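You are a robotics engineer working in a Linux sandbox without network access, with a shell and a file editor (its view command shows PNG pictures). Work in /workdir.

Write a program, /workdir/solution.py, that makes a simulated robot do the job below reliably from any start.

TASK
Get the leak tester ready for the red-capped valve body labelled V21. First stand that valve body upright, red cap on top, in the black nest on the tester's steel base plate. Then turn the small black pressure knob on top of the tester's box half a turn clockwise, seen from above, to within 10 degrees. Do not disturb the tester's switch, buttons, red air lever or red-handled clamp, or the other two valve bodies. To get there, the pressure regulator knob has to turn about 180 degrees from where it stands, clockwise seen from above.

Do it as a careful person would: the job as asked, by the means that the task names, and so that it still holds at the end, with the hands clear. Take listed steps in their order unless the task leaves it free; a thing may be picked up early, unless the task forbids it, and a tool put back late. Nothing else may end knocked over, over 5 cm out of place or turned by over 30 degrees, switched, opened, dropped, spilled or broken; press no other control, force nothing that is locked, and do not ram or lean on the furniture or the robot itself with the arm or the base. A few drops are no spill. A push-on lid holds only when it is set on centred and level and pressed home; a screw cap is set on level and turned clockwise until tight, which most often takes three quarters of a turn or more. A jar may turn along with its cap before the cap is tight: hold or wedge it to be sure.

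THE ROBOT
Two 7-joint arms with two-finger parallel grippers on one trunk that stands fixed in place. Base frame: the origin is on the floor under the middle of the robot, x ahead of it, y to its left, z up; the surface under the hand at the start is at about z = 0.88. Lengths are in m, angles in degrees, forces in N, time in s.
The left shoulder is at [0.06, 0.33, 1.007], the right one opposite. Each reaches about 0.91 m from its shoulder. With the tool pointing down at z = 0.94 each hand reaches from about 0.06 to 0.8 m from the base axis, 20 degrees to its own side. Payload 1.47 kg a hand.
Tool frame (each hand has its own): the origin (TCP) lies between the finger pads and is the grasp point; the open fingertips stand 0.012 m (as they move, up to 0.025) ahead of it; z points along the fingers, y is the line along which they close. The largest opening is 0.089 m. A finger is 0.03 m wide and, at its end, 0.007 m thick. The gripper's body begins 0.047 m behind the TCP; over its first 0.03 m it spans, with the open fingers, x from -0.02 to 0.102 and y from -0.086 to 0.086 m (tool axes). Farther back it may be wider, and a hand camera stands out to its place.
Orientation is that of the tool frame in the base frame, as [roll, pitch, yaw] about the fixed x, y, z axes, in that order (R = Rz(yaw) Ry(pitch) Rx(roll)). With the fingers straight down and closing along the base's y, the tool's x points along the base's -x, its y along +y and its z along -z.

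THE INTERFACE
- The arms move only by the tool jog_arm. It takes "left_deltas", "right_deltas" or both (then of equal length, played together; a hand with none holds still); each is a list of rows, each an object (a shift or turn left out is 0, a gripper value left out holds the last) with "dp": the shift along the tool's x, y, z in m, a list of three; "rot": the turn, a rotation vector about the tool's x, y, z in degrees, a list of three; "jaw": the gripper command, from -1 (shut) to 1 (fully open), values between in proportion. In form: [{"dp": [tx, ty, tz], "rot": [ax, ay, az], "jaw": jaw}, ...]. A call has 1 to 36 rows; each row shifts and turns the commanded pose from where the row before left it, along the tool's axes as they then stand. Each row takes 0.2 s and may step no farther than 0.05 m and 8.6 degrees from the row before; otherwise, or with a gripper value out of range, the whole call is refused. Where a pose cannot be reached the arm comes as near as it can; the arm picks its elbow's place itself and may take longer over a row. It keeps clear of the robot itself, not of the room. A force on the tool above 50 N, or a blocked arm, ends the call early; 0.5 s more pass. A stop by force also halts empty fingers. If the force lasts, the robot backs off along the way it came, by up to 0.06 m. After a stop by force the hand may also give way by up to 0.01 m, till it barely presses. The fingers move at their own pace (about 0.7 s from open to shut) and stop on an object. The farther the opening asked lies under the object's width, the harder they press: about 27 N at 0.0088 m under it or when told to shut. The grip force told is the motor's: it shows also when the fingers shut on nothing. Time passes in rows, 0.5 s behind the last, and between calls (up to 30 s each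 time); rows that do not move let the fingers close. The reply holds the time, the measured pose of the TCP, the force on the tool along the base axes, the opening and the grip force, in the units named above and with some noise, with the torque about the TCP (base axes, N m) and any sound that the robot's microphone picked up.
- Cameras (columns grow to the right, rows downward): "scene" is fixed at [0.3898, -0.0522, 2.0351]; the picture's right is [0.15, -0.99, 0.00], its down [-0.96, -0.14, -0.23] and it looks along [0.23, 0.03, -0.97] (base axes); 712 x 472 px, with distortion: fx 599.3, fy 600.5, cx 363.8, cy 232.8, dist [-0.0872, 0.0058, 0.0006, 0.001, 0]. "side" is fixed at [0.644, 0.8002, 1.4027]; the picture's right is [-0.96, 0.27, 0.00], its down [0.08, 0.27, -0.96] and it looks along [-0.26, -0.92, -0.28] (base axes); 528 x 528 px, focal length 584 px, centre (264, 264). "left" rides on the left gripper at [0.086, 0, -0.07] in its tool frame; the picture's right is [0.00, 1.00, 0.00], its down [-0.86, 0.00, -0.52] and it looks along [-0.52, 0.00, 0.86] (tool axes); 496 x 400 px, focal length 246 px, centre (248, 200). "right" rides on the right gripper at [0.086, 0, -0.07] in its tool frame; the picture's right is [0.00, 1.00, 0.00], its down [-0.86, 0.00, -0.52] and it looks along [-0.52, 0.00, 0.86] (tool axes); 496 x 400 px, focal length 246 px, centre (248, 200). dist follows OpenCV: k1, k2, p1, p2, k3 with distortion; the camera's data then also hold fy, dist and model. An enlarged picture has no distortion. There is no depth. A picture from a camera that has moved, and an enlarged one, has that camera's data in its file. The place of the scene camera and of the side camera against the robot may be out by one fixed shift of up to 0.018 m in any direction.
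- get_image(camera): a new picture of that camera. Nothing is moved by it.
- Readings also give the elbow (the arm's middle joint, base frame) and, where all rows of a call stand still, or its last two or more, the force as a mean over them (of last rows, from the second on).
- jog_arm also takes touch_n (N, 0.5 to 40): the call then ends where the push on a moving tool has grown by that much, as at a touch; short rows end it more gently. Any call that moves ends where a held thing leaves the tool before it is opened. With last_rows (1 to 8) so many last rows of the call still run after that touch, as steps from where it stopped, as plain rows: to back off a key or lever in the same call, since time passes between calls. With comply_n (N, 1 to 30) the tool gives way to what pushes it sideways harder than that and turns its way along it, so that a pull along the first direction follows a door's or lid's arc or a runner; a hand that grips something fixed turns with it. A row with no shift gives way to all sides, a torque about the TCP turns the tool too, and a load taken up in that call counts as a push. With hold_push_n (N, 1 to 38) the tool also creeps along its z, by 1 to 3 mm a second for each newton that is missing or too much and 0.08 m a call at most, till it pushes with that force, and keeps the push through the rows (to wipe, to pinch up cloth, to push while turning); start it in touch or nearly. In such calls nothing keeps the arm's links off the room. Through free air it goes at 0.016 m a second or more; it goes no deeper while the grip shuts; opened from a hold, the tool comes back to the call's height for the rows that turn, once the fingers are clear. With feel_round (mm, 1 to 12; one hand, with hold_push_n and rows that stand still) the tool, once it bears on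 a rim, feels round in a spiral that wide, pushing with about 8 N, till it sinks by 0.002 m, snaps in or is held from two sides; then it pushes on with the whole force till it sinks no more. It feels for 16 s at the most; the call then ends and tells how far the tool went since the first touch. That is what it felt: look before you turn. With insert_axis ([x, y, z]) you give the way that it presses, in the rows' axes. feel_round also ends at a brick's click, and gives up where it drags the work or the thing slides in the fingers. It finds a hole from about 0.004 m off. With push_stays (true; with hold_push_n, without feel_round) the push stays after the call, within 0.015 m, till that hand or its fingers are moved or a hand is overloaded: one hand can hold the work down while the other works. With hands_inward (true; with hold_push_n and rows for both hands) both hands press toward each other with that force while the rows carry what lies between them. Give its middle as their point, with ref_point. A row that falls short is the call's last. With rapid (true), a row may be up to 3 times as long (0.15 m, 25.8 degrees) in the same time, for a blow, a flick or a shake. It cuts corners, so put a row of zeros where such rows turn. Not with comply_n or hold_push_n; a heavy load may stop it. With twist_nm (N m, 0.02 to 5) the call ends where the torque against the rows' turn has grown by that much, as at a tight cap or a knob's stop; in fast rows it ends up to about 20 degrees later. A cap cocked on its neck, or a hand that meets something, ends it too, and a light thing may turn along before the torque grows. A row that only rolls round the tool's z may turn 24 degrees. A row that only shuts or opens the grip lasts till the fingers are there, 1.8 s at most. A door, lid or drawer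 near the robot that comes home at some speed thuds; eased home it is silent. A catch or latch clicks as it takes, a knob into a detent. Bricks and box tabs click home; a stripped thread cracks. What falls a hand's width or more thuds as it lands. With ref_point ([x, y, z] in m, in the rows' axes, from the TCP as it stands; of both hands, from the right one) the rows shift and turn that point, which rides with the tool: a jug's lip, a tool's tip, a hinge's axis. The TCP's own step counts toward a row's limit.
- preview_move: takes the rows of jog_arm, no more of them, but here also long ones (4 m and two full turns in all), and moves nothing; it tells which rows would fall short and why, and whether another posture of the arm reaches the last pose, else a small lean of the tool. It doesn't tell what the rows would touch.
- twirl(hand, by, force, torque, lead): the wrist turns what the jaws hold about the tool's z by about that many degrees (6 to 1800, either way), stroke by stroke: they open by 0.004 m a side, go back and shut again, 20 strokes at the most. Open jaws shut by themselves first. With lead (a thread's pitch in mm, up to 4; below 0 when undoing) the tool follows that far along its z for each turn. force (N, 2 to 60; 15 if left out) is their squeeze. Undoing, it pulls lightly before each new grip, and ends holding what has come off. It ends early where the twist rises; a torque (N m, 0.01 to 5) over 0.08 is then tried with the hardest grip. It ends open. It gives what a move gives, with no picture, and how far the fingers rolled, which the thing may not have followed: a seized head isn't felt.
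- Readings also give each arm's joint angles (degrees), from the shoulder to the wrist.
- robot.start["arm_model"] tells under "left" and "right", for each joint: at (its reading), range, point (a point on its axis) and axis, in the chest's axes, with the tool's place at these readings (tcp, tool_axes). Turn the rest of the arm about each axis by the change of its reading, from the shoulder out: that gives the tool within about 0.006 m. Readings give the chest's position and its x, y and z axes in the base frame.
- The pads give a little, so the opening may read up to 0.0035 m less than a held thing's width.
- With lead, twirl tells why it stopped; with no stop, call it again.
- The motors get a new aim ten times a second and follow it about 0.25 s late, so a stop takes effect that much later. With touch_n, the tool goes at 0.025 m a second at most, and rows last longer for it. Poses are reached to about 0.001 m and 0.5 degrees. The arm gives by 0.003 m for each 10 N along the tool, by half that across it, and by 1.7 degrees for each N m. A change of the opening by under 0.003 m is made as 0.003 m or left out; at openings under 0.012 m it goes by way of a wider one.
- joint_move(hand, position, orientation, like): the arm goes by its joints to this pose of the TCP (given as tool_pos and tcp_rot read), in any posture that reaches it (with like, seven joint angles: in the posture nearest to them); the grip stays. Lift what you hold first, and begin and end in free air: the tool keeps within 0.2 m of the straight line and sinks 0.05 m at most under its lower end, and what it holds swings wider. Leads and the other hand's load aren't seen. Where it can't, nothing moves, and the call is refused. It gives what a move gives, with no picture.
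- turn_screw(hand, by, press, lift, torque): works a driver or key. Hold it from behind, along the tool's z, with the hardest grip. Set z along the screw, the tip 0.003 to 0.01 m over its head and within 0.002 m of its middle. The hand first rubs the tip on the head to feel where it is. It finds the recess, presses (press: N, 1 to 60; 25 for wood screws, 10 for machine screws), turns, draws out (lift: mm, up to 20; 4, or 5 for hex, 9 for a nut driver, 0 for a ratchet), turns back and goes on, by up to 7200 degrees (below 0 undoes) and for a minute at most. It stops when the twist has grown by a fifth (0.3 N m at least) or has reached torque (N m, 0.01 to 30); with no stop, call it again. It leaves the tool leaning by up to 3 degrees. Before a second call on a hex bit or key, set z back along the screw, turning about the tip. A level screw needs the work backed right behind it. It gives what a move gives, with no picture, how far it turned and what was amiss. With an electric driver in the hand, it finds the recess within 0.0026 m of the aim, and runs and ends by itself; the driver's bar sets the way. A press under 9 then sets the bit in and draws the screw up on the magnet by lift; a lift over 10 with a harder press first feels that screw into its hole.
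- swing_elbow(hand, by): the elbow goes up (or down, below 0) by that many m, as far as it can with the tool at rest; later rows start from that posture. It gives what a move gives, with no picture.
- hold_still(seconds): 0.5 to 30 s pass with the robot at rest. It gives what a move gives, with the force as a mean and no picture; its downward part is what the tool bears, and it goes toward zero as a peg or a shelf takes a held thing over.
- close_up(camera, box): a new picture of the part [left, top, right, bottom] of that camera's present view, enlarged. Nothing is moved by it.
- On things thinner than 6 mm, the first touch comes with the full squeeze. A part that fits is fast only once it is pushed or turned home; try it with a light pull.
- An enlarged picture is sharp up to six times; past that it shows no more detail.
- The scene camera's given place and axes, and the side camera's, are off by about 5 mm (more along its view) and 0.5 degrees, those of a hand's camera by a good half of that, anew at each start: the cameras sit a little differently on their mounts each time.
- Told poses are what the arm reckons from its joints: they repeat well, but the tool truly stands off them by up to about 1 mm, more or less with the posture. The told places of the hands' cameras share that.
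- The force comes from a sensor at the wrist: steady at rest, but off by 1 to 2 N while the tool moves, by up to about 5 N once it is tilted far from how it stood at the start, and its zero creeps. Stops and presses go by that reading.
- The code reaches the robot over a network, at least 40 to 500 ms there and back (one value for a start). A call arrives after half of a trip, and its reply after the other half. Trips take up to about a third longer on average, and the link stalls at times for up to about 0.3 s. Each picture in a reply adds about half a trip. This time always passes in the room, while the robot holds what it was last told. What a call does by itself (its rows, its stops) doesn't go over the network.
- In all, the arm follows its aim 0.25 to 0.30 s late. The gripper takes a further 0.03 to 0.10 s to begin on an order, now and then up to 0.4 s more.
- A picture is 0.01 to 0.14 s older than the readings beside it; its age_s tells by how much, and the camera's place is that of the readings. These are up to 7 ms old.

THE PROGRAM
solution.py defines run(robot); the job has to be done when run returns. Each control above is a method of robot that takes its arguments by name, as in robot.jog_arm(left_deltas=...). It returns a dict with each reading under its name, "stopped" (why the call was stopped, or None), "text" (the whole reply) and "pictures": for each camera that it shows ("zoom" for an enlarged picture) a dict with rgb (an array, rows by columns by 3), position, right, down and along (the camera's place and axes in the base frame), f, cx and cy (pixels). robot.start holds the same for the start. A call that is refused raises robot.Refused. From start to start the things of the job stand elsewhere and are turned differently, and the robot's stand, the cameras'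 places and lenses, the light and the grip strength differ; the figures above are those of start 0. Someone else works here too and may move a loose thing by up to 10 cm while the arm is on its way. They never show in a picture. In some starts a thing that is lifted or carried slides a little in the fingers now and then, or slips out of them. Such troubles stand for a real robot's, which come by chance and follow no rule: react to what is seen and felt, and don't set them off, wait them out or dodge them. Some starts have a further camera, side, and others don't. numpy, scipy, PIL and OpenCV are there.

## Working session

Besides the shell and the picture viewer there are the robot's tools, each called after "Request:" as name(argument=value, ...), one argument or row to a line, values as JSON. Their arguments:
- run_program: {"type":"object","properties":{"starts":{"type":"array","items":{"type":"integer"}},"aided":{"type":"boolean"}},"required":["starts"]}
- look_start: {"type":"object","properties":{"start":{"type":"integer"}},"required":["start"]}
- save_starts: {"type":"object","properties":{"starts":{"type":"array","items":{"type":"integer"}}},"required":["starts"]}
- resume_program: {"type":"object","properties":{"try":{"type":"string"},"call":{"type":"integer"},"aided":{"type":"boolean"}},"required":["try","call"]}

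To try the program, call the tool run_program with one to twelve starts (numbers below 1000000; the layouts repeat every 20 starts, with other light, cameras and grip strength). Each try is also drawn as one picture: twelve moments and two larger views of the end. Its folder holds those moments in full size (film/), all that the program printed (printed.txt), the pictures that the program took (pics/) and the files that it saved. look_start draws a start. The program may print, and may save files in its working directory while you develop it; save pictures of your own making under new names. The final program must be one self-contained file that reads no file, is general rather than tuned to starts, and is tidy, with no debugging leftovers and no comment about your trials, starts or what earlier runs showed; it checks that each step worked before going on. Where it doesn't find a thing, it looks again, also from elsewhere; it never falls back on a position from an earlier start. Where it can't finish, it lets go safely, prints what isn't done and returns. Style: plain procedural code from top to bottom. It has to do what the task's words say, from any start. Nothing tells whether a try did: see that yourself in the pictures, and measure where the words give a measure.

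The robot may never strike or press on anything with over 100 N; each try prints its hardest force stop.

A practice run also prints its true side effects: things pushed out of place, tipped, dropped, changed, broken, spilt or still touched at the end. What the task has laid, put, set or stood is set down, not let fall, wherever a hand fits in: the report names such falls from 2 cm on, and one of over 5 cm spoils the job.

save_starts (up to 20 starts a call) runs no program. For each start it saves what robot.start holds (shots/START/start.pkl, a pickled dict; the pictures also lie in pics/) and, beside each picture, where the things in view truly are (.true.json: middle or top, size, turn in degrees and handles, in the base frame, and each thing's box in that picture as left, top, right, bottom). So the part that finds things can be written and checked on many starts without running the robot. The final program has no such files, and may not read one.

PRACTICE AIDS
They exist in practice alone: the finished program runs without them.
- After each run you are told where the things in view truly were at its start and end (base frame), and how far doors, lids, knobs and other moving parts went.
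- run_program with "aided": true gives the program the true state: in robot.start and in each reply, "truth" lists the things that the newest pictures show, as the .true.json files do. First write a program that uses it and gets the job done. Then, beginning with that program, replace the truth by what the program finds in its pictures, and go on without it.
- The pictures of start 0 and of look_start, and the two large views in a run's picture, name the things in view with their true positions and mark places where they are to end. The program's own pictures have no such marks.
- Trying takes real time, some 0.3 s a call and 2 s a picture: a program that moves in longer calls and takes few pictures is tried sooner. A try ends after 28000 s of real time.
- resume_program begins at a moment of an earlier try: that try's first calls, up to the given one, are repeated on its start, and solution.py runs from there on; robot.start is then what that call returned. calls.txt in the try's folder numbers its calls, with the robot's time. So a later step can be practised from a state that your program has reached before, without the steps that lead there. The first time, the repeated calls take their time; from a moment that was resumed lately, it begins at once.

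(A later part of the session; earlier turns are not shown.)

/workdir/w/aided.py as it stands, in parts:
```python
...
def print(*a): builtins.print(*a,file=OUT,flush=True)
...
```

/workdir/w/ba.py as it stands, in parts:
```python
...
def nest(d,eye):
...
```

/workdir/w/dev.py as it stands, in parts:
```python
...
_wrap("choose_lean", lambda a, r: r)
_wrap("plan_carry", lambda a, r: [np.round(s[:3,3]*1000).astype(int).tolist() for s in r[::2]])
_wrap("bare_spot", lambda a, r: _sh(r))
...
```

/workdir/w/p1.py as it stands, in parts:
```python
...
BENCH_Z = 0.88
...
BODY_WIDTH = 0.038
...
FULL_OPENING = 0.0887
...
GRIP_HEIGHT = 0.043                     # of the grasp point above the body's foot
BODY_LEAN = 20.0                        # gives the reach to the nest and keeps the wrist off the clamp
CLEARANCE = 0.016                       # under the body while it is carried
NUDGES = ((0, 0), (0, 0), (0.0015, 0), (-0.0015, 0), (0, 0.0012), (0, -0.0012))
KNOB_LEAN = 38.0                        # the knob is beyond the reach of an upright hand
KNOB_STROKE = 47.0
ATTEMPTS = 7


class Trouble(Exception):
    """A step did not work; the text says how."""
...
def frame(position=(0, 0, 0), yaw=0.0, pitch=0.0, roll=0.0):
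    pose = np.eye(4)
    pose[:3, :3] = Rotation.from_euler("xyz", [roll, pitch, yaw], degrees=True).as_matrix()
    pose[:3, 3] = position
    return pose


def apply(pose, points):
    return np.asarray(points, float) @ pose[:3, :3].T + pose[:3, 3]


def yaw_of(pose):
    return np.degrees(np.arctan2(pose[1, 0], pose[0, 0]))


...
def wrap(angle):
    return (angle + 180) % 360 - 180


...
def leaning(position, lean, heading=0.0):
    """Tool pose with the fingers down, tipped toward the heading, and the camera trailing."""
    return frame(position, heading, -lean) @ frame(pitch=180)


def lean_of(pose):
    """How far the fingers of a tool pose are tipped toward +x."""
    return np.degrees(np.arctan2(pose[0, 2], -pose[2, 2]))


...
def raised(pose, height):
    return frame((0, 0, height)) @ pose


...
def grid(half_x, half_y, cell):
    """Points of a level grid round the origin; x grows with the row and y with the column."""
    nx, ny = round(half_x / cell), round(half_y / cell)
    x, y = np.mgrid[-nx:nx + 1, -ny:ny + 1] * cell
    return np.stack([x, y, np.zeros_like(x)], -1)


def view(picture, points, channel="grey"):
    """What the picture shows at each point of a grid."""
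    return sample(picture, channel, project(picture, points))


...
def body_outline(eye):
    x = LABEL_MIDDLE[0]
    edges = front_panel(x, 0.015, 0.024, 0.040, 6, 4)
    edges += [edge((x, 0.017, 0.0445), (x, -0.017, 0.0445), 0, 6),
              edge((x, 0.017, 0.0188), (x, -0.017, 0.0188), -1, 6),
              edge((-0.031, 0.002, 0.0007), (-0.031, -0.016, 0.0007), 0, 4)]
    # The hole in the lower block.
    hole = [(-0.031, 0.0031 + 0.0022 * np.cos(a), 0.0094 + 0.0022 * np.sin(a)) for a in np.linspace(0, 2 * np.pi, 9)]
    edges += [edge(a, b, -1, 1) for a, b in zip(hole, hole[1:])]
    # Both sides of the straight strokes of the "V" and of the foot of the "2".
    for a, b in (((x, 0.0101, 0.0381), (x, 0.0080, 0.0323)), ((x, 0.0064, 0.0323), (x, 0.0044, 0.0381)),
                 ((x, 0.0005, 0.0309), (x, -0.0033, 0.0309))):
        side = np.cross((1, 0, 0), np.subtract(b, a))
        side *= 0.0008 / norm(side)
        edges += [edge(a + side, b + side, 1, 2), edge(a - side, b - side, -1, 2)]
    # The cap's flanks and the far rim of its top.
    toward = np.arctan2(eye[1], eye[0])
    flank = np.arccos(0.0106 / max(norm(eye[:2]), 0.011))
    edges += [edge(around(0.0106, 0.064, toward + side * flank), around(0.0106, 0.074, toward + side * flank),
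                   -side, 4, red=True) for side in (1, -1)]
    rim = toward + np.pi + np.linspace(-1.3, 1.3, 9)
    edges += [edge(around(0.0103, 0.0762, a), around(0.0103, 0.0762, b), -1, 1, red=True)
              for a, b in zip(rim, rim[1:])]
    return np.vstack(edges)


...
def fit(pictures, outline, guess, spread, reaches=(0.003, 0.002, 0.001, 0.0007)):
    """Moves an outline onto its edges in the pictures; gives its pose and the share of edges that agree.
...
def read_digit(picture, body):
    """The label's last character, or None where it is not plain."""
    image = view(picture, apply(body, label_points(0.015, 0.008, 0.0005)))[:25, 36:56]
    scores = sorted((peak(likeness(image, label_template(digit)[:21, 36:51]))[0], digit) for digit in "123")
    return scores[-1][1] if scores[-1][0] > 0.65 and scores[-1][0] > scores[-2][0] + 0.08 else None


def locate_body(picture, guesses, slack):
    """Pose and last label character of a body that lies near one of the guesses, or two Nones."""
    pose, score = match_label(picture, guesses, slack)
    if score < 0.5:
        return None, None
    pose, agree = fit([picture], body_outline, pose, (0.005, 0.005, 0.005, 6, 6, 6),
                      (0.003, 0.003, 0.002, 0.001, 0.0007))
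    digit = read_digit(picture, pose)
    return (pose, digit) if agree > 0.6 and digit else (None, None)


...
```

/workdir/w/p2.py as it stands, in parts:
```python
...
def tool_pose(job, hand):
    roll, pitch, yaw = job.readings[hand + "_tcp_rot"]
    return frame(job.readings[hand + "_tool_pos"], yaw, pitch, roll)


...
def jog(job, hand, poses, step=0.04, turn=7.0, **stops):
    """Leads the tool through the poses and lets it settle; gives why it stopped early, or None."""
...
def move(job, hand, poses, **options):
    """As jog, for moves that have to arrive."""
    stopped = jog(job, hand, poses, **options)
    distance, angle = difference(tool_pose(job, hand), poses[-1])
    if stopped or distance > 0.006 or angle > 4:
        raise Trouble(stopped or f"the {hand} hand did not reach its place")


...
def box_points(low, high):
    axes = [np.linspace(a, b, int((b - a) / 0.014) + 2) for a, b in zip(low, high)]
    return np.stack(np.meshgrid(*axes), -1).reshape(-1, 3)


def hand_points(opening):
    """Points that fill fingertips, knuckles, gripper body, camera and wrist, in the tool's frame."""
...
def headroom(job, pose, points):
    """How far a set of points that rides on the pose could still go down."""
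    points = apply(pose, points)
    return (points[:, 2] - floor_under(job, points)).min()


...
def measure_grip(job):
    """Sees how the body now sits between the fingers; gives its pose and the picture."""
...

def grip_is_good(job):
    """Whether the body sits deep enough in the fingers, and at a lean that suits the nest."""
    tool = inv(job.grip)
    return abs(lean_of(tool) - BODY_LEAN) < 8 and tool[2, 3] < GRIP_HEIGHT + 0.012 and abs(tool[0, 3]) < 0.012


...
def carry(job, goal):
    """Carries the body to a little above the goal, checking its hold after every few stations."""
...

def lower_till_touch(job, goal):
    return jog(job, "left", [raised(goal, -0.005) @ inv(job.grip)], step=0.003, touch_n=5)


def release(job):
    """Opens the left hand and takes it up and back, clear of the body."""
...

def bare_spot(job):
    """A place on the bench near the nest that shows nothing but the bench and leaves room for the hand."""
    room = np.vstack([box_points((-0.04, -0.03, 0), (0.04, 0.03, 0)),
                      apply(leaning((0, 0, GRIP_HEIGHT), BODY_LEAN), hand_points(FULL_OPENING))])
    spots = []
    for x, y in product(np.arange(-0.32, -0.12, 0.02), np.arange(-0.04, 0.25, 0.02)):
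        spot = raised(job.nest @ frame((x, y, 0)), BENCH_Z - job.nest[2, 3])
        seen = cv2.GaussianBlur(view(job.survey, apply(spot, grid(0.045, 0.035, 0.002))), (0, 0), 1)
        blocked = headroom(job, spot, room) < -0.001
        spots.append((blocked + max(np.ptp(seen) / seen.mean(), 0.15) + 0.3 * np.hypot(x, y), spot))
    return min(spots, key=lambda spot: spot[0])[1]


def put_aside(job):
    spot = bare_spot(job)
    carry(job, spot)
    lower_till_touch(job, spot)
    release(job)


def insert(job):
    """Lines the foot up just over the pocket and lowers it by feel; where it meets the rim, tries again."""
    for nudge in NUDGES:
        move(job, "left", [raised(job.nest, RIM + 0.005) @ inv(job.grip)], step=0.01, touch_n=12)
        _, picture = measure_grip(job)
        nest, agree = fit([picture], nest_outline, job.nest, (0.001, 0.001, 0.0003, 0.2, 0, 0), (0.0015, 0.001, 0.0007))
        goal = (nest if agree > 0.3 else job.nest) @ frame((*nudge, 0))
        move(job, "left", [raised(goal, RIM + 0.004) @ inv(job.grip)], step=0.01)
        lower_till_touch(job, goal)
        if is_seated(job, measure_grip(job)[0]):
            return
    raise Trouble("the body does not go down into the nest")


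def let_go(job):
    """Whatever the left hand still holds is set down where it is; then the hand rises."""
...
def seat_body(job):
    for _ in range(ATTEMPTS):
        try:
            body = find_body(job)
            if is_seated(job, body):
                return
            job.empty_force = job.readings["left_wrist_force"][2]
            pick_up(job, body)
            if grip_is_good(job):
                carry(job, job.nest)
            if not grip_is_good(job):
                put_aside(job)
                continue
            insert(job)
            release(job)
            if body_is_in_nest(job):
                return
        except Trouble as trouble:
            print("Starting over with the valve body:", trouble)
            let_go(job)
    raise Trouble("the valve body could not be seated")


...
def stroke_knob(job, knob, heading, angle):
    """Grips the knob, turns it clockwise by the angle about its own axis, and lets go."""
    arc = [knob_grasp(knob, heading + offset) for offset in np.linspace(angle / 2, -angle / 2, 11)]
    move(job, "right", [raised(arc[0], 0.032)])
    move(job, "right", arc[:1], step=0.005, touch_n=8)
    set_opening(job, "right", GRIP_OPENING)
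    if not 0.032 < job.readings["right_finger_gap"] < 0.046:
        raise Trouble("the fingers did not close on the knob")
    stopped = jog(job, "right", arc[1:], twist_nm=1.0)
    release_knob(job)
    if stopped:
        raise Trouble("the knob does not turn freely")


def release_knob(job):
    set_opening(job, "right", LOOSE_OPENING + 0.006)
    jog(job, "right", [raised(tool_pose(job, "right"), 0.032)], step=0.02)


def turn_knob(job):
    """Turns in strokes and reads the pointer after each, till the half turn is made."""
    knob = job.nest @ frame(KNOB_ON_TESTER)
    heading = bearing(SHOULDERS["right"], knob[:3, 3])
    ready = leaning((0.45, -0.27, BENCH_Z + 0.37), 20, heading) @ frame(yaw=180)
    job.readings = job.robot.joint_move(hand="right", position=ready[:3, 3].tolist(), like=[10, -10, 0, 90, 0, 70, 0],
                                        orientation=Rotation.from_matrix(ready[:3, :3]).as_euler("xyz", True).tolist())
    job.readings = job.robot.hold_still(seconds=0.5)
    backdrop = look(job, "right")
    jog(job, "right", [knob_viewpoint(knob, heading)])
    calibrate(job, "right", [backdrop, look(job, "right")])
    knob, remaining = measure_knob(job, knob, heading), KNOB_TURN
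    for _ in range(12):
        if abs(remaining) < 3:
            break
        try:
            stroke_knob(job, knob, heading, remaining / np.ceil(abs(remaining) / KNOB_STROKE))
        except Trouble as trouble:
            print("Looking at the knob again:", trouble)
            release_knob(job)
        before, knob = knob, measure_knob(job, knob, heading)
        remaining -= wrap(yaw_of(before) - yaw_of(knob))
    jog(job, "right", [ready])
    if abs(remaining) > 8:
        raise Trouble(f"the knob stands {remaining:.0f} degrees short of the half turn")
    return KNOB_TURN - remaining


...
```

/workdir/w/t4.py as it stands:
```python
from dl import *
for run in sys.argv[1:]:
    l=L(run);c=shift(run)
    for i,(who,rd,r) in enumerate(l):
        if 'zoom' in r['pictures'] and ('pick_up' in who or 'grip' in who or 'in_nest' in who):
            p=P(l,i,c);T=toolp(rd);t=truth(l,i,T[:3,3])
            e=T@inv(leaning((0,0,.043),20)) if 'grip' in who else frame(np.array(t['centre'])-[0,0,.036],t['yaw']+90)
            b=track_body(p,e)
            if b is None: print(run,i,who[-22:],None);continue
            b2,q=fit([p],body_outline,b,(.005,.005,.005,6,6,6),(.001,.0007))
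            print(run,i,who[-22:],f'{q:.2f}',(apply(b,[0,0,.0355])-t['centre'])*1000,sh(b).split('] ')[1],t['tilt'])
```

```bash
cd /workdir; python3 - <<'E'
s=open('w/p1.py').read()
s=s.replace("0.0031 + 0.0022 * np.cos(a), 0.0094 + 0.0022 * np.sin(a)","0.0029 + 0.0024 * np.cos(a), 0.0093 + 0.0024 * np.sin(a)")
s=s.replace('''    pose, agree = fit([picture], body_outline, pose, (0.005, 0.005, 0.005, 6, 6, 6),
                      (0.003, 0.003, 0.002, 0.001, 0.0007))
    digit = read_digit(picture, pose)
    return (pose, digit) if agree > 0.6 and digit else (None, None)
''','''    fits = []
    for _ in range(3):
        pose, agree = fit([picture], body_outline, pose, (0.005, 0.005, 0.005, 6, 6, 6))
        fits.append((pose, agree))
    pose, agree = max(fits, key=lambda result: result[1])
    digit = read_digit(picture, pose)
    return (pose, digit) if agree > 0.55 and digit else (None, None)
''')
s=s.replace('''NUDGES = ''','''RUN_IN = 0.115                          # the last stretch of the way runs along the nest's axis
NUDGES = ''')
open('w/p1.py','w').write(s)
s=open('w/p2.py').read()
a=s.index("def grip_is_good");b=s.index("def lower_till_touch")
s=s[:a]+'''def held_pose(job):
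    return tool_pose(job, "left") @ job.grip


def grip_will_do(job):
    """Whether the hand's lean suits the nest, and the hold is deep enough for what is left of the way."""
    tool = inv(job.grip)
    deep = tool[2, 3] < GRIP_HEIGHT + 0.012 and abs(tool[0, 3]) < 0.012
    return abs(lean_of(tool) - BODY_LEAN) < 9 and (deep or norm((held_pose(job) - job.nest)[:2, 3]) < 0.04)


def plan_carry(job, goal, run_in):
    """Upright body poses 2 cm apart, along the route on which the body can stay lowest."""
    load = np.vstack([box_points((-0.030, -0.019, 0), (0.030, 0.019, 0)), apply(inv(job.grip), hand_points(BODY_WIDTH))])
    start = held_pose(job)
    x, y, _ = apply(inv(goal), start[:3, 3])
    entry = max(x, -run_in) if abs(y) < 0.03 and x < 0.03 else -run_in
    wide = min(x, entry) - 0.06
    routes = []
    for bends in ([], [(x, 0)], [(entry, y)], [(wide, y), (wide, 0)]):
        corners = np.array([(x, y), *bends, (entry, 0), (0, 0)])
        points = np.vstack([corners[:1]] + [np.linspace(a, b, int(np.ceil(norm(b - a) / 0.02)) + 1)[1:]
                                            for a, b in zip(corners, corners[1:])])
        yaws = wrap(yaw_of(start) - yaw_of(goal)) * np.clip(1 - np.arange(len(points)) / min(len(points) - 1, 8), 0, 1)
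        poses = [goal @ frame((*point, 0), yaw) for point, yaw in zip(points, yaws)]
        lifts = maximum_filter([CLEARANCE - headroom(job, pose, load) for pose in poses], 3)
        routes.append([raised(pose, lift) for pose, lift in zip(poses, lifts)])
    return min(routes, key=lambda route: sum(pose[2, 3] - BENCH_Z for pose in route))


def carry_a_stretch(job, goal, run_in=0.0):
    """Goes on toward the goal, stopping at any change of the load, and checks the hold; True on arrival."""
    stations = [station @ inv(job.grip) for station in plan_carry(job, goal, run_in)[:8]]
    move(job, "left", stations[:1], step=0.01)
    jog(job, "left", stations[1:], step=0.021, touch_n=3)
    body, _ = measure_grip(job)
    return norm((body - goal)[:2, 3]) < 0.008


'''+s[b:]
a=s.index("def bare_spot");b=s.index("def insert")
s=s[:a]+'''def bare_spot(job):
    """A place near the held body that shows nothing but the bench and leaves room for the hand."""
    room = np.vstack([box_points((-0.04, -0.03, 0), (0.04, 0.03, 0)),
                      apply(leaning((0, 0, GRIP_HEIGHT), BODY_LEAN), hand_points(FULL_OPENING))])
    spots = []
    for x, y in product(np.arange(-0.34, -0.11, 0.02), np.arange(-0.04, 0.25, 0.02)):
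        spot = raised(job.nest @ frame((x, y, 0)), BENCH_Z - job.nest[2, 3])
        seen = cv2.GaussianBlur(view(job.survey, apply(spot, grid(0.040, 0.030, 0.002))), (0, 0), 1)
        blocked = headroom(job, spot, room) < -0.001
        spots.append((2 * blocked + max(np.ptp(seen) / seen.mean(), 0.2) + norm(spot[:2, 3] - job.last_seen[:2]), spot))
    return min(spots, key=lambda spot: spot[0])[1]


def put_aside(job):
    """Stands the body on the bench, so that it can be gripped afresh."""
    spot = bare_spot(job)
    for _ in range(STRETCHES):
        if carry_a_stretch(job, spot):
            break
    lower_till_touch(job, raised(held_pose(job), BENCH_Z - held_pose(job)[2, 3]))
    job.last_seen = held_pose(job)[:3, 3]
    release(job)


def bring_to_nest(job):
    """True once the body hangs over the nest; False if the hold has to be renewed first."""
    for _ in range(STRETCHES):
        if not grip_will_do(job):
            return False
        if carry_a_stretch(job, job.nest, RUN_IN):
            return grip_will_do(job)
    raise Trouble("the body keeps meeting something on its way")


'''+s[b:]
s=s.replace('''            if grip_is_good(job):
                carry(job, job.nest)
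            if not grip_is_good(job):
''','''            if not bring_to_nest(job):
''')
s=s.replace('''    stopped = jog(job, "right", arc[1:], twist_nm=1.0)
    release_knob(job)
    if stopped:
        raise Trouble("the knob does not turn freely")
''','''    move(job, "right", arc[1:], twist_nm=0.6)
''').replace('''"""Grips the knob, turns it clockwise by the angle about its own axis, and lets go."""''','''"""Grips the knob and turns it clockwise by the angle, about its own axis."""''')
s=s.replace('''            print("Looking at the knob again:", trouble)
            release_knob(job)
''','''            print("Looking at the knob again:", trouble)
        release_knob(job)
''')
open('w/p2.py','w').write(s)
s=open('w/p1.py').read()
s=s.replace("ATTEMPTS = 7\n","ATTEMPTS = 7\nSTRETCHES = 14\n")
open('w/p1.py','w').write(s)
s=open('w/dev.py').read()
s=s.replace('for s in r[::2]]','for s in r[::3]]')
open('w/dev.py','w').write(s)
E
python3 w/t4.py 006_start0 | sed -n 3,8p
cat w/p1.py w/p2.py w/dev.py > solution.py
```

```text
006_start0 10 k_up>measure_grip>look 0.82 [ 1.5  0.4 -0.6] [ 4.2  0.6 -0.1] 0
006_start0 11 arry>measure_grip>look 0.81 [ 0.7 -0.7  0.1] [ 4.2 -1.3  0.1] 2
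006_start0 12 arry>measure_grip>look 0.78 [ 3.8  0.3 -2. ] [5.  2.4 5.5] 6
006_start0 13 arry>measure_grip>look 0.79 [0.5 0.3 0.3] [1.8 0.2 0. ] 0
006_start0 14 arry>measure_grip>look 0.82 [ 2.2  0.6 -1.5] [-0.   1.1  0.2] 1
006_start0 15 arry>measure_grip>look 0.86 [ 1.3  0.5 -0.2] [-0.3  0.5 -0.5] 1
```

Request:
run_program(
  starts=[0,2,13,14,16,7],
  aided=true,
)

```text
start 0: the program ran to its end; ended at 183 s after 130 calls; force stops 0; side effects: none; picture: runs/007_start0/film.png
truly, at the start (base frame, m): dispensing valve body middle [0.397, 0.145, 0.916], turned -86.0 degrees; leak tester nest top [0.619, -0.005, 0.904], turned -90.0 degrees; pressure regulator knob middle [0.698, -0.152, 1.094], turned to 0.0 degrees (shut 0.0, open 270.0); dispensing valve body middle [0.492, 0.14, 0.916], turned -97.0 degrees; dispensing valve body middle [0.587, 0.15, 0.916], turned -87.0 degrees; dust cap middle [0.398, 0.145, 0.948], turned -86.0 degrees; dust cap middle [0.493, 0.14, 0.948], turned -97.0 degrees
truly, at the end (base frame, m): dispensing valve body middle [0.619, -0.006, 0.94], turned -90.0 degrees; leak tester nest top [0.619, -0.005, 0.904], turned -90.0 degrees; pressure regulator knob middle [0.698, -0.152, 1.094], turned to 178.3 degrees (shut 0.0, open 270.0); dispensing valve body middle [0.492, 0.14, 0.916], turned -97.0 degrees; dispensing valve body middle [0.587, 0.15, 0.916], turned -87.0 degrees; dust cap middle [0.493, 0.14, 0.948], turned -97.0 degrees; dust cap middle [0.588, 0.15, 0.948], turned -87.0 degrees; press ram middle [0.63, -0.455, 1.043], slid to 0.0 (shut 0.0, open 0.026); press lever middle [0.688, -0.51, 1.164], turned to -0.0 degrees (shut 0.0, open 105.0); dust cap middle [0.62, -0.006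, 0.973], turned -90.0 degrees; clamp pad middle [0.676, -0.005, 1.075], slid to -0.0 (shut 0.0, open 0.003); bronze bush middle [0.495, -0.38, 0.912], slid to 0.0 (shut 0.0, open 0.01); hex key middle [0.495, -0.02, 0.881], turned -85.0 degrees; cross screwdriver middle [0.505, -0.22, 0.895], turned 86.0 degrees; vent button middle [0.645, -0.279, 0.932], slid to -0.0 (shut 0.0, open 0.003); stem guide block middle [0.495, -0.38, 0.895], turned -82.0 degrees
truly, parts that move: pressure regulator knob turns from 0 (shut) to 270 (open) degrees: 0 at the start, 0 to 178.3 on the way, 178.3 at the end; clamp pad slides from 0 (shut) to 3 (open) mm: -0 at the start, -0 to -0 on the way, -0 at the end; clamp bar turns from -3 (shut) to 90 (open) degrees: 82 at the start, 82 to 82 on the way, 82 at the end; toggle clamp turns from 0 (shut) to 95 (open) degrees: 95 at the start, 95 to 95 on the way, 95 at the end; tester power switch turns from -25 (shut) to 25 (open) degrees: -25 at the start, -25 to -25 on the way, -25 at the end; test button slides from 0 (shut) to 3 (open) mm: -0 at the start, -0 to -0 on the way, -0 at the end; vent button slides from 0 (shut) to 3 (open) mm: -0 at the start, -0 to -0 on the way, -0 at the end; press ram slides from 0 (shut) to 26 (open) mm: 0 at the start, 0 to 0 on the way, 0 at the end
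Done: V21 stands in the nest, and the knob is turned 178 degrees clockwise.

start 2: the program ran to its end; ended at 164 s after 95 calls; force stops 0; side effects: none; picture: runs/007_start2/film.png
truly, at the start (base frame, m): dispensing valve body middle [0.554, 0.23, 0.916], turned -86.0 degrees; leak tester nest top [0.669, 0.045, 0.904], turned -90.0 degrees; pressure regulator knob middle [0.748, -0.102, 1.094], turned to 0.0 degrees (shut 0.0, open 270.0); dispensing valve body middle [0.649, 0.225, 0.916], turned -97.0 degrees; dispensing valve body middle [0.744, 0.235, 0.916], turned -87.0 degrees
truly, at the end (base frame, m): dispensing valve body middle [0.669, 0.045, 0.94], turned -90.0 degrees; leak tester nest top [0.669, 0.045, 0.904], turned -90.0 degrees; pressure regulator knob middle [0.748, -0.102, 1.094], turned to 179.4 degrees (shut 0.0, open 270.0); dispensing valve body middle [0.649, 0.225, 0.916], turned -97.0 degrees; dispensing valve body middle [0.744, 0.235, 0.916], turned -87.0 degrees; press ram middle [0.68, -0.405, 1.043], slid to 0.0 (shut 0.0, open 0.026); press lever middle [0.738, -0.46, 1.164], turned to -0.0 degrees (shut 0.0, open 105.0); bronze bush middle [0.545, -0.33, 0.912], slid to 0.0 (shut 0.0, open 0.01); stem guide block middle [0.545, -0.33, 0.895], turned -82.0 degrees; dust cap middle [0.65, 0.225, 0.948], turned -97.0 degrees; bronze bush middle [0.54, -0.415, 0.912], slid to 0.0 (shut 0.0, open 0.01); hex key middle [0.545, 0.03, 0.881], turned -85.0 degrees; cross screwdriver middle [0.555, -0.17, 0.895], turned 86.0 degrees; blue rag middle [0.379, -0.193, 0.881], its own corners [[0.241, -0.076, 0.881], [0.257, -0.314, 0.881], [0.5, -0.302, 0.881], [0.485, -0.065, 0.882]], 100% lying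 open; ink pad middle [0.435, -0.395, 0.886], turned -88.0 degrees; dust cap middle [0.67, 0.045, 0.973], turned -90.0 degrees
truly, parts that move: pressure regulator knob turns from 0 (shut) to 270 (open) degrees: 0 at the start, 0 to 179.4 on the way, 179.4 at the end; clamp pad slides from 0 (shut) to 3 (open) mm: -0 at the start, -0 to -0 on the way, -0 at the end; clamp bar turns from -3 (shut) to 90 (open) degrees: 82 at the start, 82 to 82 on the way, 82 at the end; toggle clamp turns from 0 (shut) to 95 (open) degrees: 95 at the start, 95 to 95 on the way, 95 at the end; tester power switch turns from -25 (shut) to 25 (open) degrees: -25 at the start, -25 to -25 on the way, -25 at the end; test button slides from 0 (shut) to 3 (open) mm: -0 at the start, -0 to -0 on the way, -0 at the end; vent button slides from 0 (shut) to 3 (open) mm: -0 at the start, -0 to -0 on the way, -0 at the end; press ram slides from 0 (shut) to 26 (open) mm: 0 at the start, 0 to 0 on the way, 0 at the end
Done: V21 stands in the nest, and the knob is turned 180 degrees clockwise.

start 13: the program ran to its end; ended at 171 s after 110 calls; force stops 0; side effects: none; picture: runs/007_start13/film.png
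truly, at the start (base frame, m): dispensing valve body middle [0.325, 0.095, 0.916], turned -86.0 degrees; leak tester nest top [0.619, -0.055, 0.904], turned -90.0 degrees; pressure regulator knob middle [0.698, -0.202, 1.094], turned to 0.0 degrees (shut 0.0, open 270.0); dispensing valve body middle [0.42, 0.09, 0.916], turned -97.0 degrees; dispensing valve body middle [0.515, 0.1, 0.916], turned -87.0 degrees; dust cap middle [0.326, 0.095, 0.948], turned -86.0 degrees; dust cap middle [0.421, 0.09, 0.948], turned -97.0 degrees; dust cap middle [0.516, 0.1, 0.948], turned -87.0 degrees
truly, at the end (base frame, m): dispensing valve body middle [0.619, -0.055, 0.94], turned -90.0 degrees; leak tester nest top [0.619, -0.055, 0.904], turned -90.0 degrees; pressure regulator knob middle [0.698, -0.202, 1.094], turned to 181.8 degrees (shut 0.0, open 270.0); dispensing valve body middle [0.42, 0.09, 0.916], turned -97.0 degrees; dispensing valve body middle [0.515, 0.1, 0.916], turned -87.0 degrees; dust cap middle [0.421, 0.09, 0.948], turned -97.0 degrees; dust cap middle [0.516, 0.1, 0.948], turned -87.0 degrees; dust cap middle [0.62, -0.055, 0.973], turned -90.0 degrees; clamp pad middle [0.676, -0.055, 1.075], slid to -0.0 (shut 0.0, open 0.003); hex key middle [0.495, -0.07, 0.881], turned -85.0 degrees; press ram middle [0.63, -0.505, 1.043], slid to 0.0 (shut 0.0, open 0.026); cross screwdriver middle [0.505, -0.27, 0.895], turned 86.0 degrees; test button middle [0.645, -0.265, 0.932], slid to -0.0 (shut 0.0, open 0.003); bronze bush middle [0.495, -0.43, 0.912], slid to 0.0 (shut 0.0, open 0.01); vent button middle [0.645, -0.329, 0.932], slid to -0.0 (shut 0.0, open 0.003); tester power switch middle [0.638, -0.188, 0.928], turned to -25.0 degrees (shut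 -25.0, open 25.0)
truly, parts that move: pressure regulator knob turns from 0 (shut) to 270 (open) degrees: 0 at the start, 0 to 181.8 on the way, 181.8 at the end; clamp pad slides from 0 (shut) to 3 (open) mm: -0 at the start, -0 to -0 on the way, -0 at the end; clamp bar turns from -3 (shut) to 90 (open) degrees: 82 at the start, 82 to 82 on the way, 82 at the end; toggle clamp turns from 0 (shut) to 95 (open) degrees: 95 at the start, 95 to 95 on the way, 95 at the end; tester power switch turns from -25 (shut) to 25 (open) degrees: -25 at the start, -25 to -25 on the way, -25 at the end; test button slides from 0 (shut) to 3 (open) mm: -0 at the start, -0 to -0 on the way, -0 at the end; vent button slides from 0 (shut) to 3 (open) mm: -0 at the start, -0 to -0 on the way, -0 at the end; bronze bush slides from 0 (shut) to 10 (open) mm: 0 at the start, 0 to 0 on the way, 0 at the end
Done: V21 stands in the nest, and the knob is turned 181 degrees clockwise.

start 14: the program ran to its end; ended at 149 s after 92 calls; force stops 0; side effects: none; picture: runs/007_start14/film.png
truly, at the start (base frame, m): dispensing valve body middle [0.604, 0.114, 0.916], turned -86.0 degrees; leak tester nest top [0.719, -0.005, 0.904], turned -90.0 degrees; pressure regulator knob middle [0.798, -0.152, 1.094], turned to 0.0 degrees (shut 0.0, open 270.0); dispensing valve body middle [0.699, 0.109, 0.916], turned -97.0 degrees; dispensing valve body middle [0.794, 0.119, 0.916], turned -87.0 degrees
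truly, at the end (base frame, m): dispensing valve body middle [0.719, -0.006, 0.94], turned -90.0 degrees; leak tester nest top [0.719, -0.005, 0.904], turned -90.0 degrees; pressure regulator knob middle [0.798, -0.152, 1.094], turned to 180.1 degrees (shut 0.0, open 270.0); dispensing valve body middle [0.699, 0.109, 0.916], turned -97.0 degrees; dispensing valve body middle [0.794, 0.119, 0.916], turned -87.0 degrees; blue rag middle [0.429, -0.243, 0.881], its own corners [[0.291, -0.126, 0.881], [0.307, -0.364, 0.881], [0.55, -0.352, 0.881], [0.535, -0.114, 0.882]], 100% lying open; bronze bush middle [0.595, -0.38, 0.912], slid to 0.0 (shut 0.0, open 0.01); cross screwdriver middle [0.605, -0.22, 0.895], turned 86.0 degrees; press ram middle [0.73, -0.455, 1.043], slid to 0.0 (shut 0.0, open 0.026); stem guide block middle [0.595, -0.38, 0.895], turned -82.0 degrees; test record slip middle [0.375, -0.416, 0.881], its own corners [[0.325, -0.382, 0.88], [0.325, -0.45, 0.88], [0.425, -0.45, 0.88], [0.425, -0.382, 0.88]], 100% lying open; ink pad middle [0.485, -0.445, 0.886], turned -88.0 degrees; hex key middle [0.595, -0.02, 0.881], turned -85.0 degrees; dust cap middle [0.7, 0.109, 0.948], turned -97.0 degrees; bronze bush middle [0.59, -0.465, 0.912], slid to 0.0 (shut 0.0, open 0.01); press lever middle [0.788, -0.51, 1.164], turned to -0.0 degrees (shut 0.0, open 105.0)
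truly, parts that move: pressure regulator knob turns from 0 (shut) to 270 (open) degrees: 0 at the start, 0 to 180.1 on the way, 180.1 at the end; clamp pad slides from 0 (shut) to 3 (open) mm: -0 at the start, -0 to -0 on the way, -0 at the end; clamp bar turns from -3 (shut) to 90 (open) degrees: 82 at the start, 82 to 82 on the way, 82 at the end; tester power switch turns from -25 (shut) to 25 (open) degrees: -25 at the start, -25 to -25 on the way, -25 at the end; toggle clamp turns from 0 (shut) to 95 (open) degrees: 95 at the start, 95 to 95 on the way, 95 at the end; test button slides from 0 (shut) to 3 (open) mm: -0 at the start, -0 to -0 on the way, -0 at the end; vent button slides from 0 (shut) to 3 (open) mm: -0 at the start, -0 to -0 on the way, -0 at the end; bronze bush slides from 0 (shut) to 10 (open) mm: 0 at the start, 0 to 0 on the way, 0 at the end
Done: V21 stands in the nest, and the knob is turned 180 degrees clockwise.

start 16: the program ran to its end; ended at 151 s after 95 calls; force stops 0; side effects: none; picture: runs/007_start16/film.png
truly, at the start (base frame, m): dispensing valve body middle [0.601, 0.145, 0.916], turned -86.0 degrees; leak tester nest top [0.619, -0.005, 0.904], turned -90.0 degrees; pressure regulator knob middle [0.698, -0.152, 1.094], turned to 0.0 degrees (shut 0.0, open 270.0); dispensing valve body middle [0.696, 0.14, 0.916], turned -97.0 degrees; dispensing valve body middle [0.791, 0.15, 0.916], turned -87.0 degrees
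truly, at the end (base frame, m): dispensing valve body middle [0.619, -0.006, 0.94], turned -90.0 degrees; leak tester nest top [0.619, -0.005, 0.904], turned -90.0 degrees; pressure regulator knob middle [0.698, -0.152, 1.094], turned to 178.8 degrees (shut 0.0, open 270.0); dispensing valve body middle [0.696, 0.14, 0.916], turned -97.0 degrees; dispensing valve body middle [0.791, 0.15, 0.916], turned -87.0 degrees; press ram middle [0.63, -0.455, 1.043], slid to 0.0 (shut 0.0, open 0.026); press lever middle [0.688, -0.51, 1.164], turned to -0.0 degrees (shut 0.0, open 105.0); dust cap middle [0.62, -0.006, 0.973], turned -90.0 degrees; bronze bush middle [0.495, -0.38, 0.912], slid to 0.0 (shut 0.0, open 0.01); clamp pad middle [0.676, -0.005, 1.075], slid to -0.0 (shut 0.0, open 0.003); hex key middle [0.495, -0.02, 0.881], turned -85.0 degrees; cross screwdriver middle [0.505, -0.22, 0.895], turned 86.0 degrees; vent button middle [0.645, -0.279, 0.932], slid to -0.0 (shut 0.0, open 0.003); stem guide block middle [0.495, -0.38, 0.895], turned -82.0 degrees; test button middle [0.645, -0.215, 0.932], slid to -0.0 (shut 0.0, open 0.003); clamp bar middle [0.694, -0.005, 1.038], turned to 82.0 degrees (shut -3.0, open 90.0)
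truly, parts that move: pressure regulator knob turns from 0 (shut) to 270 (open) degrees: 0 at the start, 0 to 178.8 on the way, 178.8 at the end; clamp pad slides from 0 (shut) to 3 (open) mm: -0 at the start, -0 to -0 on the way, -0 at the end; clamp bar turns from -3 (shut) to 90 (open) degrees: 82 at the start, 82 to 82 on the way, 82 at the end; toggle clamp turns from 0 (shut) to 95 (open) degrees: 95 at the start, 95 to 95 on the way, 95 at the end; tester power switch turns from -25 (shut) to 25 (open) degrees: -25 at the start, -25 to -25 on the way, -25 at the end; test button slides from 0 (shut) to 3 (open) mm: -0 at the start, -0 to -0 on the way, -0 at the end; vent button slides from 0 (shut) to 3 (open) mm: -0 at the start, -0 to -0 on the way, -0 at the end; press lever turns from 0 (shut) to 105 (open) degrees: -0 at the start, -0 to -0 on the way, -0 at the end
Done: V21 stands in the nest, and the knob is turned 180 degrees clockwise.

start 7: the program ran to its end; ended at 250 s after 157 calls; force stops 0; side effects: none; picture: runs/007_start7/film.png
truly, at the start (base frame, m): dispensing valve body middle [0.462, 0.145, 0.916], turned -86.0 degrees; leak tester nest top [0.669, -0.005, 0.904], turned -90.0 degrees; pressure regulator knob middle [0.748, -0.152, 1.094], turned to 0.0 degrees (shut 0.0, open 270.0); dispensing valve body middle [0.557, 0.14, 0.916], turned -97.0 degrees; dispensing valve body middle [0.652, 0.15, 0.916], turned -87.0 degrees; dust cap middle [0.463, 0.145, 0.948], turned -86.0 degrees
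truly, at the end (base frame, m): dispensing valve body middle [0.669, -0.006, 0.94], turned -90.0 degrees; leak tester nest top [0.669, -0.005, 0.904], turned -90.0 degrees; pressure regulator knob middle [0.748, -0.152, 1.094], turned to 179.3 degrees (shut 0.0, open 270.0); dispensing valve body middle [0.557, 0.14, 0.916], turned -97.0 degrees; dispensing valve body middle [0.652, 0.15, 0.916], turned -87.0 degrees; dust cap middle [0.558, 0.14, 0.948], turned -97.0 degrees; press ram middle [0.68, -0.455, 1.043], slid to 0.0 (shut 0.0, open 0.026); bronze bush middle [0.545, -0.38, 0.912], slid to 0.0 (shut 0.0, open 0.01); dust cap middle [0.653, 0.15, 0.948], turned -87.0 degrees; cross screwdriver middle [0.555, -0.22, 0.895], turned 86.0 degrees; blue rag middle [0.379, -0.243, 0.881], its own corners [[0.241, -0.126, 0.881], [0.257, -0.364, 0.881], [0.5, -0.352, 0.881], [0.485, -0.115, 0.882]], 100% lying open; hex key middle [0.545, -0.02, 0.881], turned -85.0 degrees; stem guide block middle [0.545, -0.38, 0.895], turned -82.0 degrees; press lever middle [0.738, -0.51, 1.164], turned to -0.0 degrees (shut 0.0, open 105.0); dust cap middle [0.67, -0.006, 0.973], turned -90.0 degrees; bronze bush middle [0.54, -0.465, 0.912], slid to 0.0 (shut 0.0, open 0.01)
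truly, parts that move: pressure regulator knob turns from 0 (shut) to 270 (open) degrees: 0 at the start, 0 to 179.3 on the way, 179.3 at the end; clamp pad slides from 0 (shut) to 3 (open) mm: -0 at the start, -0 to -0 on the way, -0 at the end; clamp bar turns from -3 (shut) to 90 (open) degrees: 82 at the start, 82 to 82 on the way, 82 at the end; tester power switch turns from -25 (shut) to 25 (open) degrees: -25 at the start, -25 to -25 on the way, -25 at the end; toggle clamp turns from 0 (shut) to 95 (open) degrees: 95 at the start, 95 to 95 on the way, 95 at the end; test button slides from 0 (shut) to 3 (open) mm: -0 at the start, -0 to -0 on the way, -0 at the end; vent button slides from 0 (shut) to 3 (open) mm: -0 at the start, -0 to -0 on the way, -0 at the end; press ram slides from 0 (shut) to 26 (open) mm: 0 at the start, 0 to 0 on the way, 0 at the end
Starting over with the valve body: the body does not go down into the nest
Done: V21 stands in the nest, and the knob is turned 179 degrees clockwise.
```

```bash
cd /workdir; cat > w/brief.sh <<'E'
#!/bin/bash
# short view of the valve part of a dev log
grep -vE "pic#|knob|loose_caps|plan_carry|set_opening" runs/$1/out.txt | grep -E "^    |stopped" | sed -E 's/ \([0-9.]+s\)//; s/j \[[^]]*\] //; s/\(left hand\): the force on the tool changed by as much as was aske/TOUCH/; s/^ +//' | awk '/^track_body/{t=$0;next} /^measure_grip/{sub(/track_body /,"",t); sub(/measure_grip tool in body/,"G"); print t, $0; t="";next} {if(t!="")print t; t=""; print}' | cut -c1-190
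E
chmod +x w/brief.sh; w/brief.sh 007_start7 | head -60
```

```text
fit finger_outline [560.5, -5.0, 1036.7] ypr[-179.8, 19.5, -180.0] 0.97
calibrate [-4.4 -1.1  5.7]
find_nest [670.3, -5.0, 903.6] ypr[0.1, 0.0, 0.0] 0.97
fit nest_outline [670.2, -5.0, 903.4] ypr[0.1, 0.0, 0.0] 0.89
measure_nest [670.2, -5.0, 903.4] ypr[0.1, 0.0, 0.0]
body_under_cap [464.5, 145.4, 879.7] ypr[4.5, -0.1, 0.3] 1 TRUE err [ 2.4  0.2 -0.8] yaw 4.0 tilt 0
choose_lean 20.0
[463.7, 145.5, 878.7] ypr[5.0, 1.0, 0.2] TRUE err [ 2.3  0.5 -1.8] yaw 5.0 tilt 0 G [ 0.9  0.2 44.4] lean 21.1
[534.2, 28.3, 896.2] ypr[1.1, -0.1, -0.0] TRUE err [ 2.2  0.3 -1.3] yaw 0.0 tilt 1 G [ 0.9 -0.4 44.2] lean 21.0
[651.4, -4.6, 928.3] ypr[-0.5, 0.0, -0.1] TRUE err [ 2.4  0.4 -1.2] yaw -1.0 tilt 1 G [ 1.1 -0.  44.2] lean 21.0
[670.2, -5.6, 928.5] ypr[0.1, -0.0, 0.0] TRUE err [ 2.2  0.4 -1. ] yaw 0.0 tilt 1 G [ 1.2  0.1 44. ] lean 21.0
[670.4, -4.7, 917.0] ypr[0.1, -0.0, 0.0] TRUE err [ 2.4  0.3 -1.5] yaw 0.0 tilt 1 G [ 0.8 -0.1 44.6] lean 21.0
fit nest_outline [670.4, -5.0, 903.1] ypr[0.1, 0.0, 0.0] 0.42
58.7 insert>lower_till_touch>jog l [0.6707, -0.0052, 0.9552] [-179.7, 20.9, 179.8] F [0.2, 0.1, -2.9] gap 0.0381 stopped in row 5 TOUCHd; the c 
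[669.5, -5.4, 912.2] ypr[0.4, 1.1, 0.3] TRUE err [ 2.2  0.4 -1.3] yaw 0.0 tilt 1 G [ 0.9 -0.1 43.5] lean 22.1
[670.0, -4.1, 917.0] ypr[0.3, 0.2, 0.3] TRUE err [ 2.1 -0.3 -1.5] yaw 0.0 tilt 0 G [ 0.4  0.1 43.7] lean 22.3
fit nest_outline [670.4, -5.1, 903.4] ypr[0.1, 0.0, 0.0] 0.58
65.7 insert>lower_till_touch>jog l [0.6705, -0.0054, 0.9539] [-179.1, 22.2, 180.0] F [-0.2, 0.0, -3.2] gap 0.0381 stopped in row 4 TOUCHd; the c 
[670.0, -5.7, 911.2] ypr[-0.3, 0.4, -0.3] TRUE err [ 2.3  0.5 -1.3] yaw 0.0 tilt 1 G [ 0.5 -0.  43.8] lean 22.6
[670.4, -4.5, 917.6] ypr[0.5, -0.3, 0.0] TRUE err [ 2.2  0.5 -0.9] yaw 0.0 tilt 1 G [ 0.4 -0.1 43.5] lean 22.4
fit nest_outline [670.6, -5.0, 903.4] ypr[0.1, 0.0, 0.0] 0.38
72.9 insert>lower_till_touch>jog l [0.6733, -0.0054, 0.9553] [-179.3, 22.5, 179.8] F [-0.4, 0.2, -1.7] gap 0.0381 stopped in row 5 TOUCHd; the c 
[672.3, -5.6, 911.9] ypr[0.1, -0.5, -0.1] TRUE err [ 2.   0.4 -0.6] yaw 0.0 tilt 1 G [ 0.5 -0.  43.3] lean 22.0
[670.3, -4.8, 916.5] ypr[0.0, 0.5, 0.2] TRUE err [ 2.6  0.1 -1. ] yaw 0.0 tilt 0 G [ 0.4  0.3 43.8] lean 22.3
fit nest_outline [670.5, -5.2, 903.3] ypr[0.0, 0.0, 0.0] 0.58
79.8 insert>lower_till_touch>jog l [0.6693, -0.005, 0.9561] [-179.3, 22.4, 179.8] F [-0.1, 0.1, -1.8] gap 0.0381 stopped in row 3 TOUCHd; the c 
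[669.0, -4.9, 912.8] ypr[0.4, -0.4, 0.0] TRUE err [ 1.8  0.1 -0.7] yaw 0.0 tilt 1 G [ 0.6 -0.1 43.3] lean 22.0
[670.3, -5.6, 916.3] ypr[-0.5, 0.4, -0.3] TRUE err [ 2.5  0.6 -1.2] yaw -1.0 tilt 0 G [ 0.4  0.  43.7] lean 22.3
fit nest_outline [670.5, -5.1, 903.3] ypr[0.1, 0.0, 0.0] 0.61
86.9 insert>lower_till_touch>jog l [0.6706, -0.0035, 0.9555] [-179.5, 22.3, 180.0] F [0.1, 0.2, -1.9] gap 0.0381 stopped in row 4 TOUCHd; the c 
[669.9, -3.5, 911.8] ypr[0.5, 0.5, 0.2] TRUE err [ 2.3  0.3 -1.7] yaw 0.0 tilt 0 G [ 0.5  0.2 43.8] lean 22.8
[669.9, -4.9, 917.2] ypr[-0.3, 0.1, -0.0] TRUE err [ 1.9  0.1 -1.3] yaw -1.0 tilt 1 G [ 0.3  0.1 43.4] lean 23.0
fit nest_outline [670.4, -5.0, 903.3] ypr[0.1, 0.0, 0.0] 0.39
94.1 insert>lower_till_touch>jog l [0.6714, -0.0063, 0.9553] [-179.3, 22.9, -179.9] F [0.0, 0.6, -1.5] gap 0.0381 stopped in row 5 TOUCHd; the c 
[669.9, -7.1, 912.1] ypr[0.0, 0.4, -0.5] TRUE err [ 2.2  0.2 -0.4] yaw 0.0 tilt 1 G [ 0.5 -0.  43.1] lean 23.3
99.5 seat_body>let_go>jog l [0.6709, -0.0063, 0.9551] [-179.2, 22.9, -179.9] F [-0.3, 0.3, -1.4] gap 0.0381 stopped in row 3 TOUCHd; the c 
body_under_cap [670.9, -6.9, 907.5] ypr[-0.5, 0.4, -13.6] 1 TRUE err [ 2.2  0.4 -1. ] yaw -1.0 tilt 14
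choose_lean 20.0
[670.8, -7.4, 908.0] ypr[-0.5, 0.5, -14.2] TRUE err [ 2.1  0.3 -0.6] yaw -1.0 tilt 14 G [ 0.3 -0.5 43.1] lean 20.9
[670.4, -5.9, 927.1] ypr[-0.6, 0.8, -0.2] TRUE err [ 1.9  0.2 -1.4] yaw -1.0 tilt 0 G [-0.4 -0.1 43.8] lean 21.6
[669.9, -5.0, 917.5] ypr[0.2, 0.2, 0.1] TRUE err [ 2.  -0.1 -1. ] yaw 0.0 tilt 1 G [-0.3 -0.5 44.1] lean 21.4
fit nest_outline [670.4, -4.9, 903.2] ypr[0.1, 0.0, 0.0] 0.48
140.0 insert>lower_till_touch>jog l [0.6701, -0.0054, 0.9472] [179.9, 21.8, -180.0] F [-0.2, 0.3, -1.9] gap 0.0381 stopped in row 6 TOUCHd; the c 
[670.7, -6.3, 903.2] ypr[-0.7, -0.3, -0.6] TRUE err [ 2.5  0.1 -1.3] yaw 0.0 tilt 1 G [-0.3  0.4 44. ] lean 21.5
track_body [670.6, -5.1, 903.8] ypr[0.4, 0.1, 0.2] TRUE err [ 1.7  0.7 -0.7] yaw 0.0 tilt 0
fit finger_outline [705.9, -161.7, 1204.4] ypr[14.4, -37.6, 179.9] 0.97
calibrate [-3.9  1.3  0.9]
```

```bash
cd /workdir; awk '$2>50 && $2<62' runs/007_start7/calls.txt; cp solution.py w/keep_dev.py; cat w/p1.py w/p2.py > solution.py; cat >> solution.py <<'E'

def run(robot):
    job = SimpleNamespace(robot=robot, readings=robot.start)
    def show(tag):
        r=job.readings;print(tag,r['t'],r['left_tool_pos'],r['left_tcp_rot'],r['left_wrist_force'],r['left_moment'],(r['stopped'] or '')[:400])
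    job.readings=robot.hold_still(seconds=0.5);show('start')
    T=tool_pose(job,'left');dn=(-T[2,:3]).tolist();up=T[2,:3]
    for k in range(2):
        job.readings=robot.jog_arm(left_deltas=[{'dp':(-up*0.001).tolist()},{'dp':[0,0,0]},{'dp':[0,0,0]},{'dp':[0,0,0]}]);show('press')
    job.readings=robot.jog_arm(left_deltas=[{'dp':(up*0.007).tolist()},{'dp':[0,0,0]},{'dp':[0,0,0]},{'dp':[0,0,0]}]);show('up')
    for k in range(3):
        job.readings=robot.jog_arm(left_deltas=[{'dp':[0,0,0]}]*3);show('zero')
    for d in (1,1,1,-1,-1,-1):
        job.readings=robot.jog_arm(left_deltas=[{'dp':[0,0.0005*d,0]}]+[{'dp':[0,0,0]}]*3);show('y%+d'%d)
    job.readings=robot.jog_arm(left_deltas=[{'dp':(-up*0.004).tolist()},{'dp':[0,0,0]},{'dp':[0,0,0]},{'dp':[0,0,0]}]);show('down')
    job.readings=robot.jog_arm(left_deltas=[{'dp':[0,0,0]}]*3,hold_push_n=6,feel_round=4,insert_axis=dn);show('feel')
    print(job.readings['text'][:900])
    job.readings=robot.hold_still(seconds=0.5);show('end')
    print([t for t in robot.get_image(camera='left')['truth'] if 'valve body' in t['name']][0])
E
```

```text
28 50.1 s jog_arm
29 52.5 s jog_arm
30 52.7 s close_up
31 54.8 s jog_arm
32 55.1 s close_up
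33 56.9 s jog_arm
34 58.7 s jog_arm
35 60.0 s hold_still
36 60.2 s close_up
```

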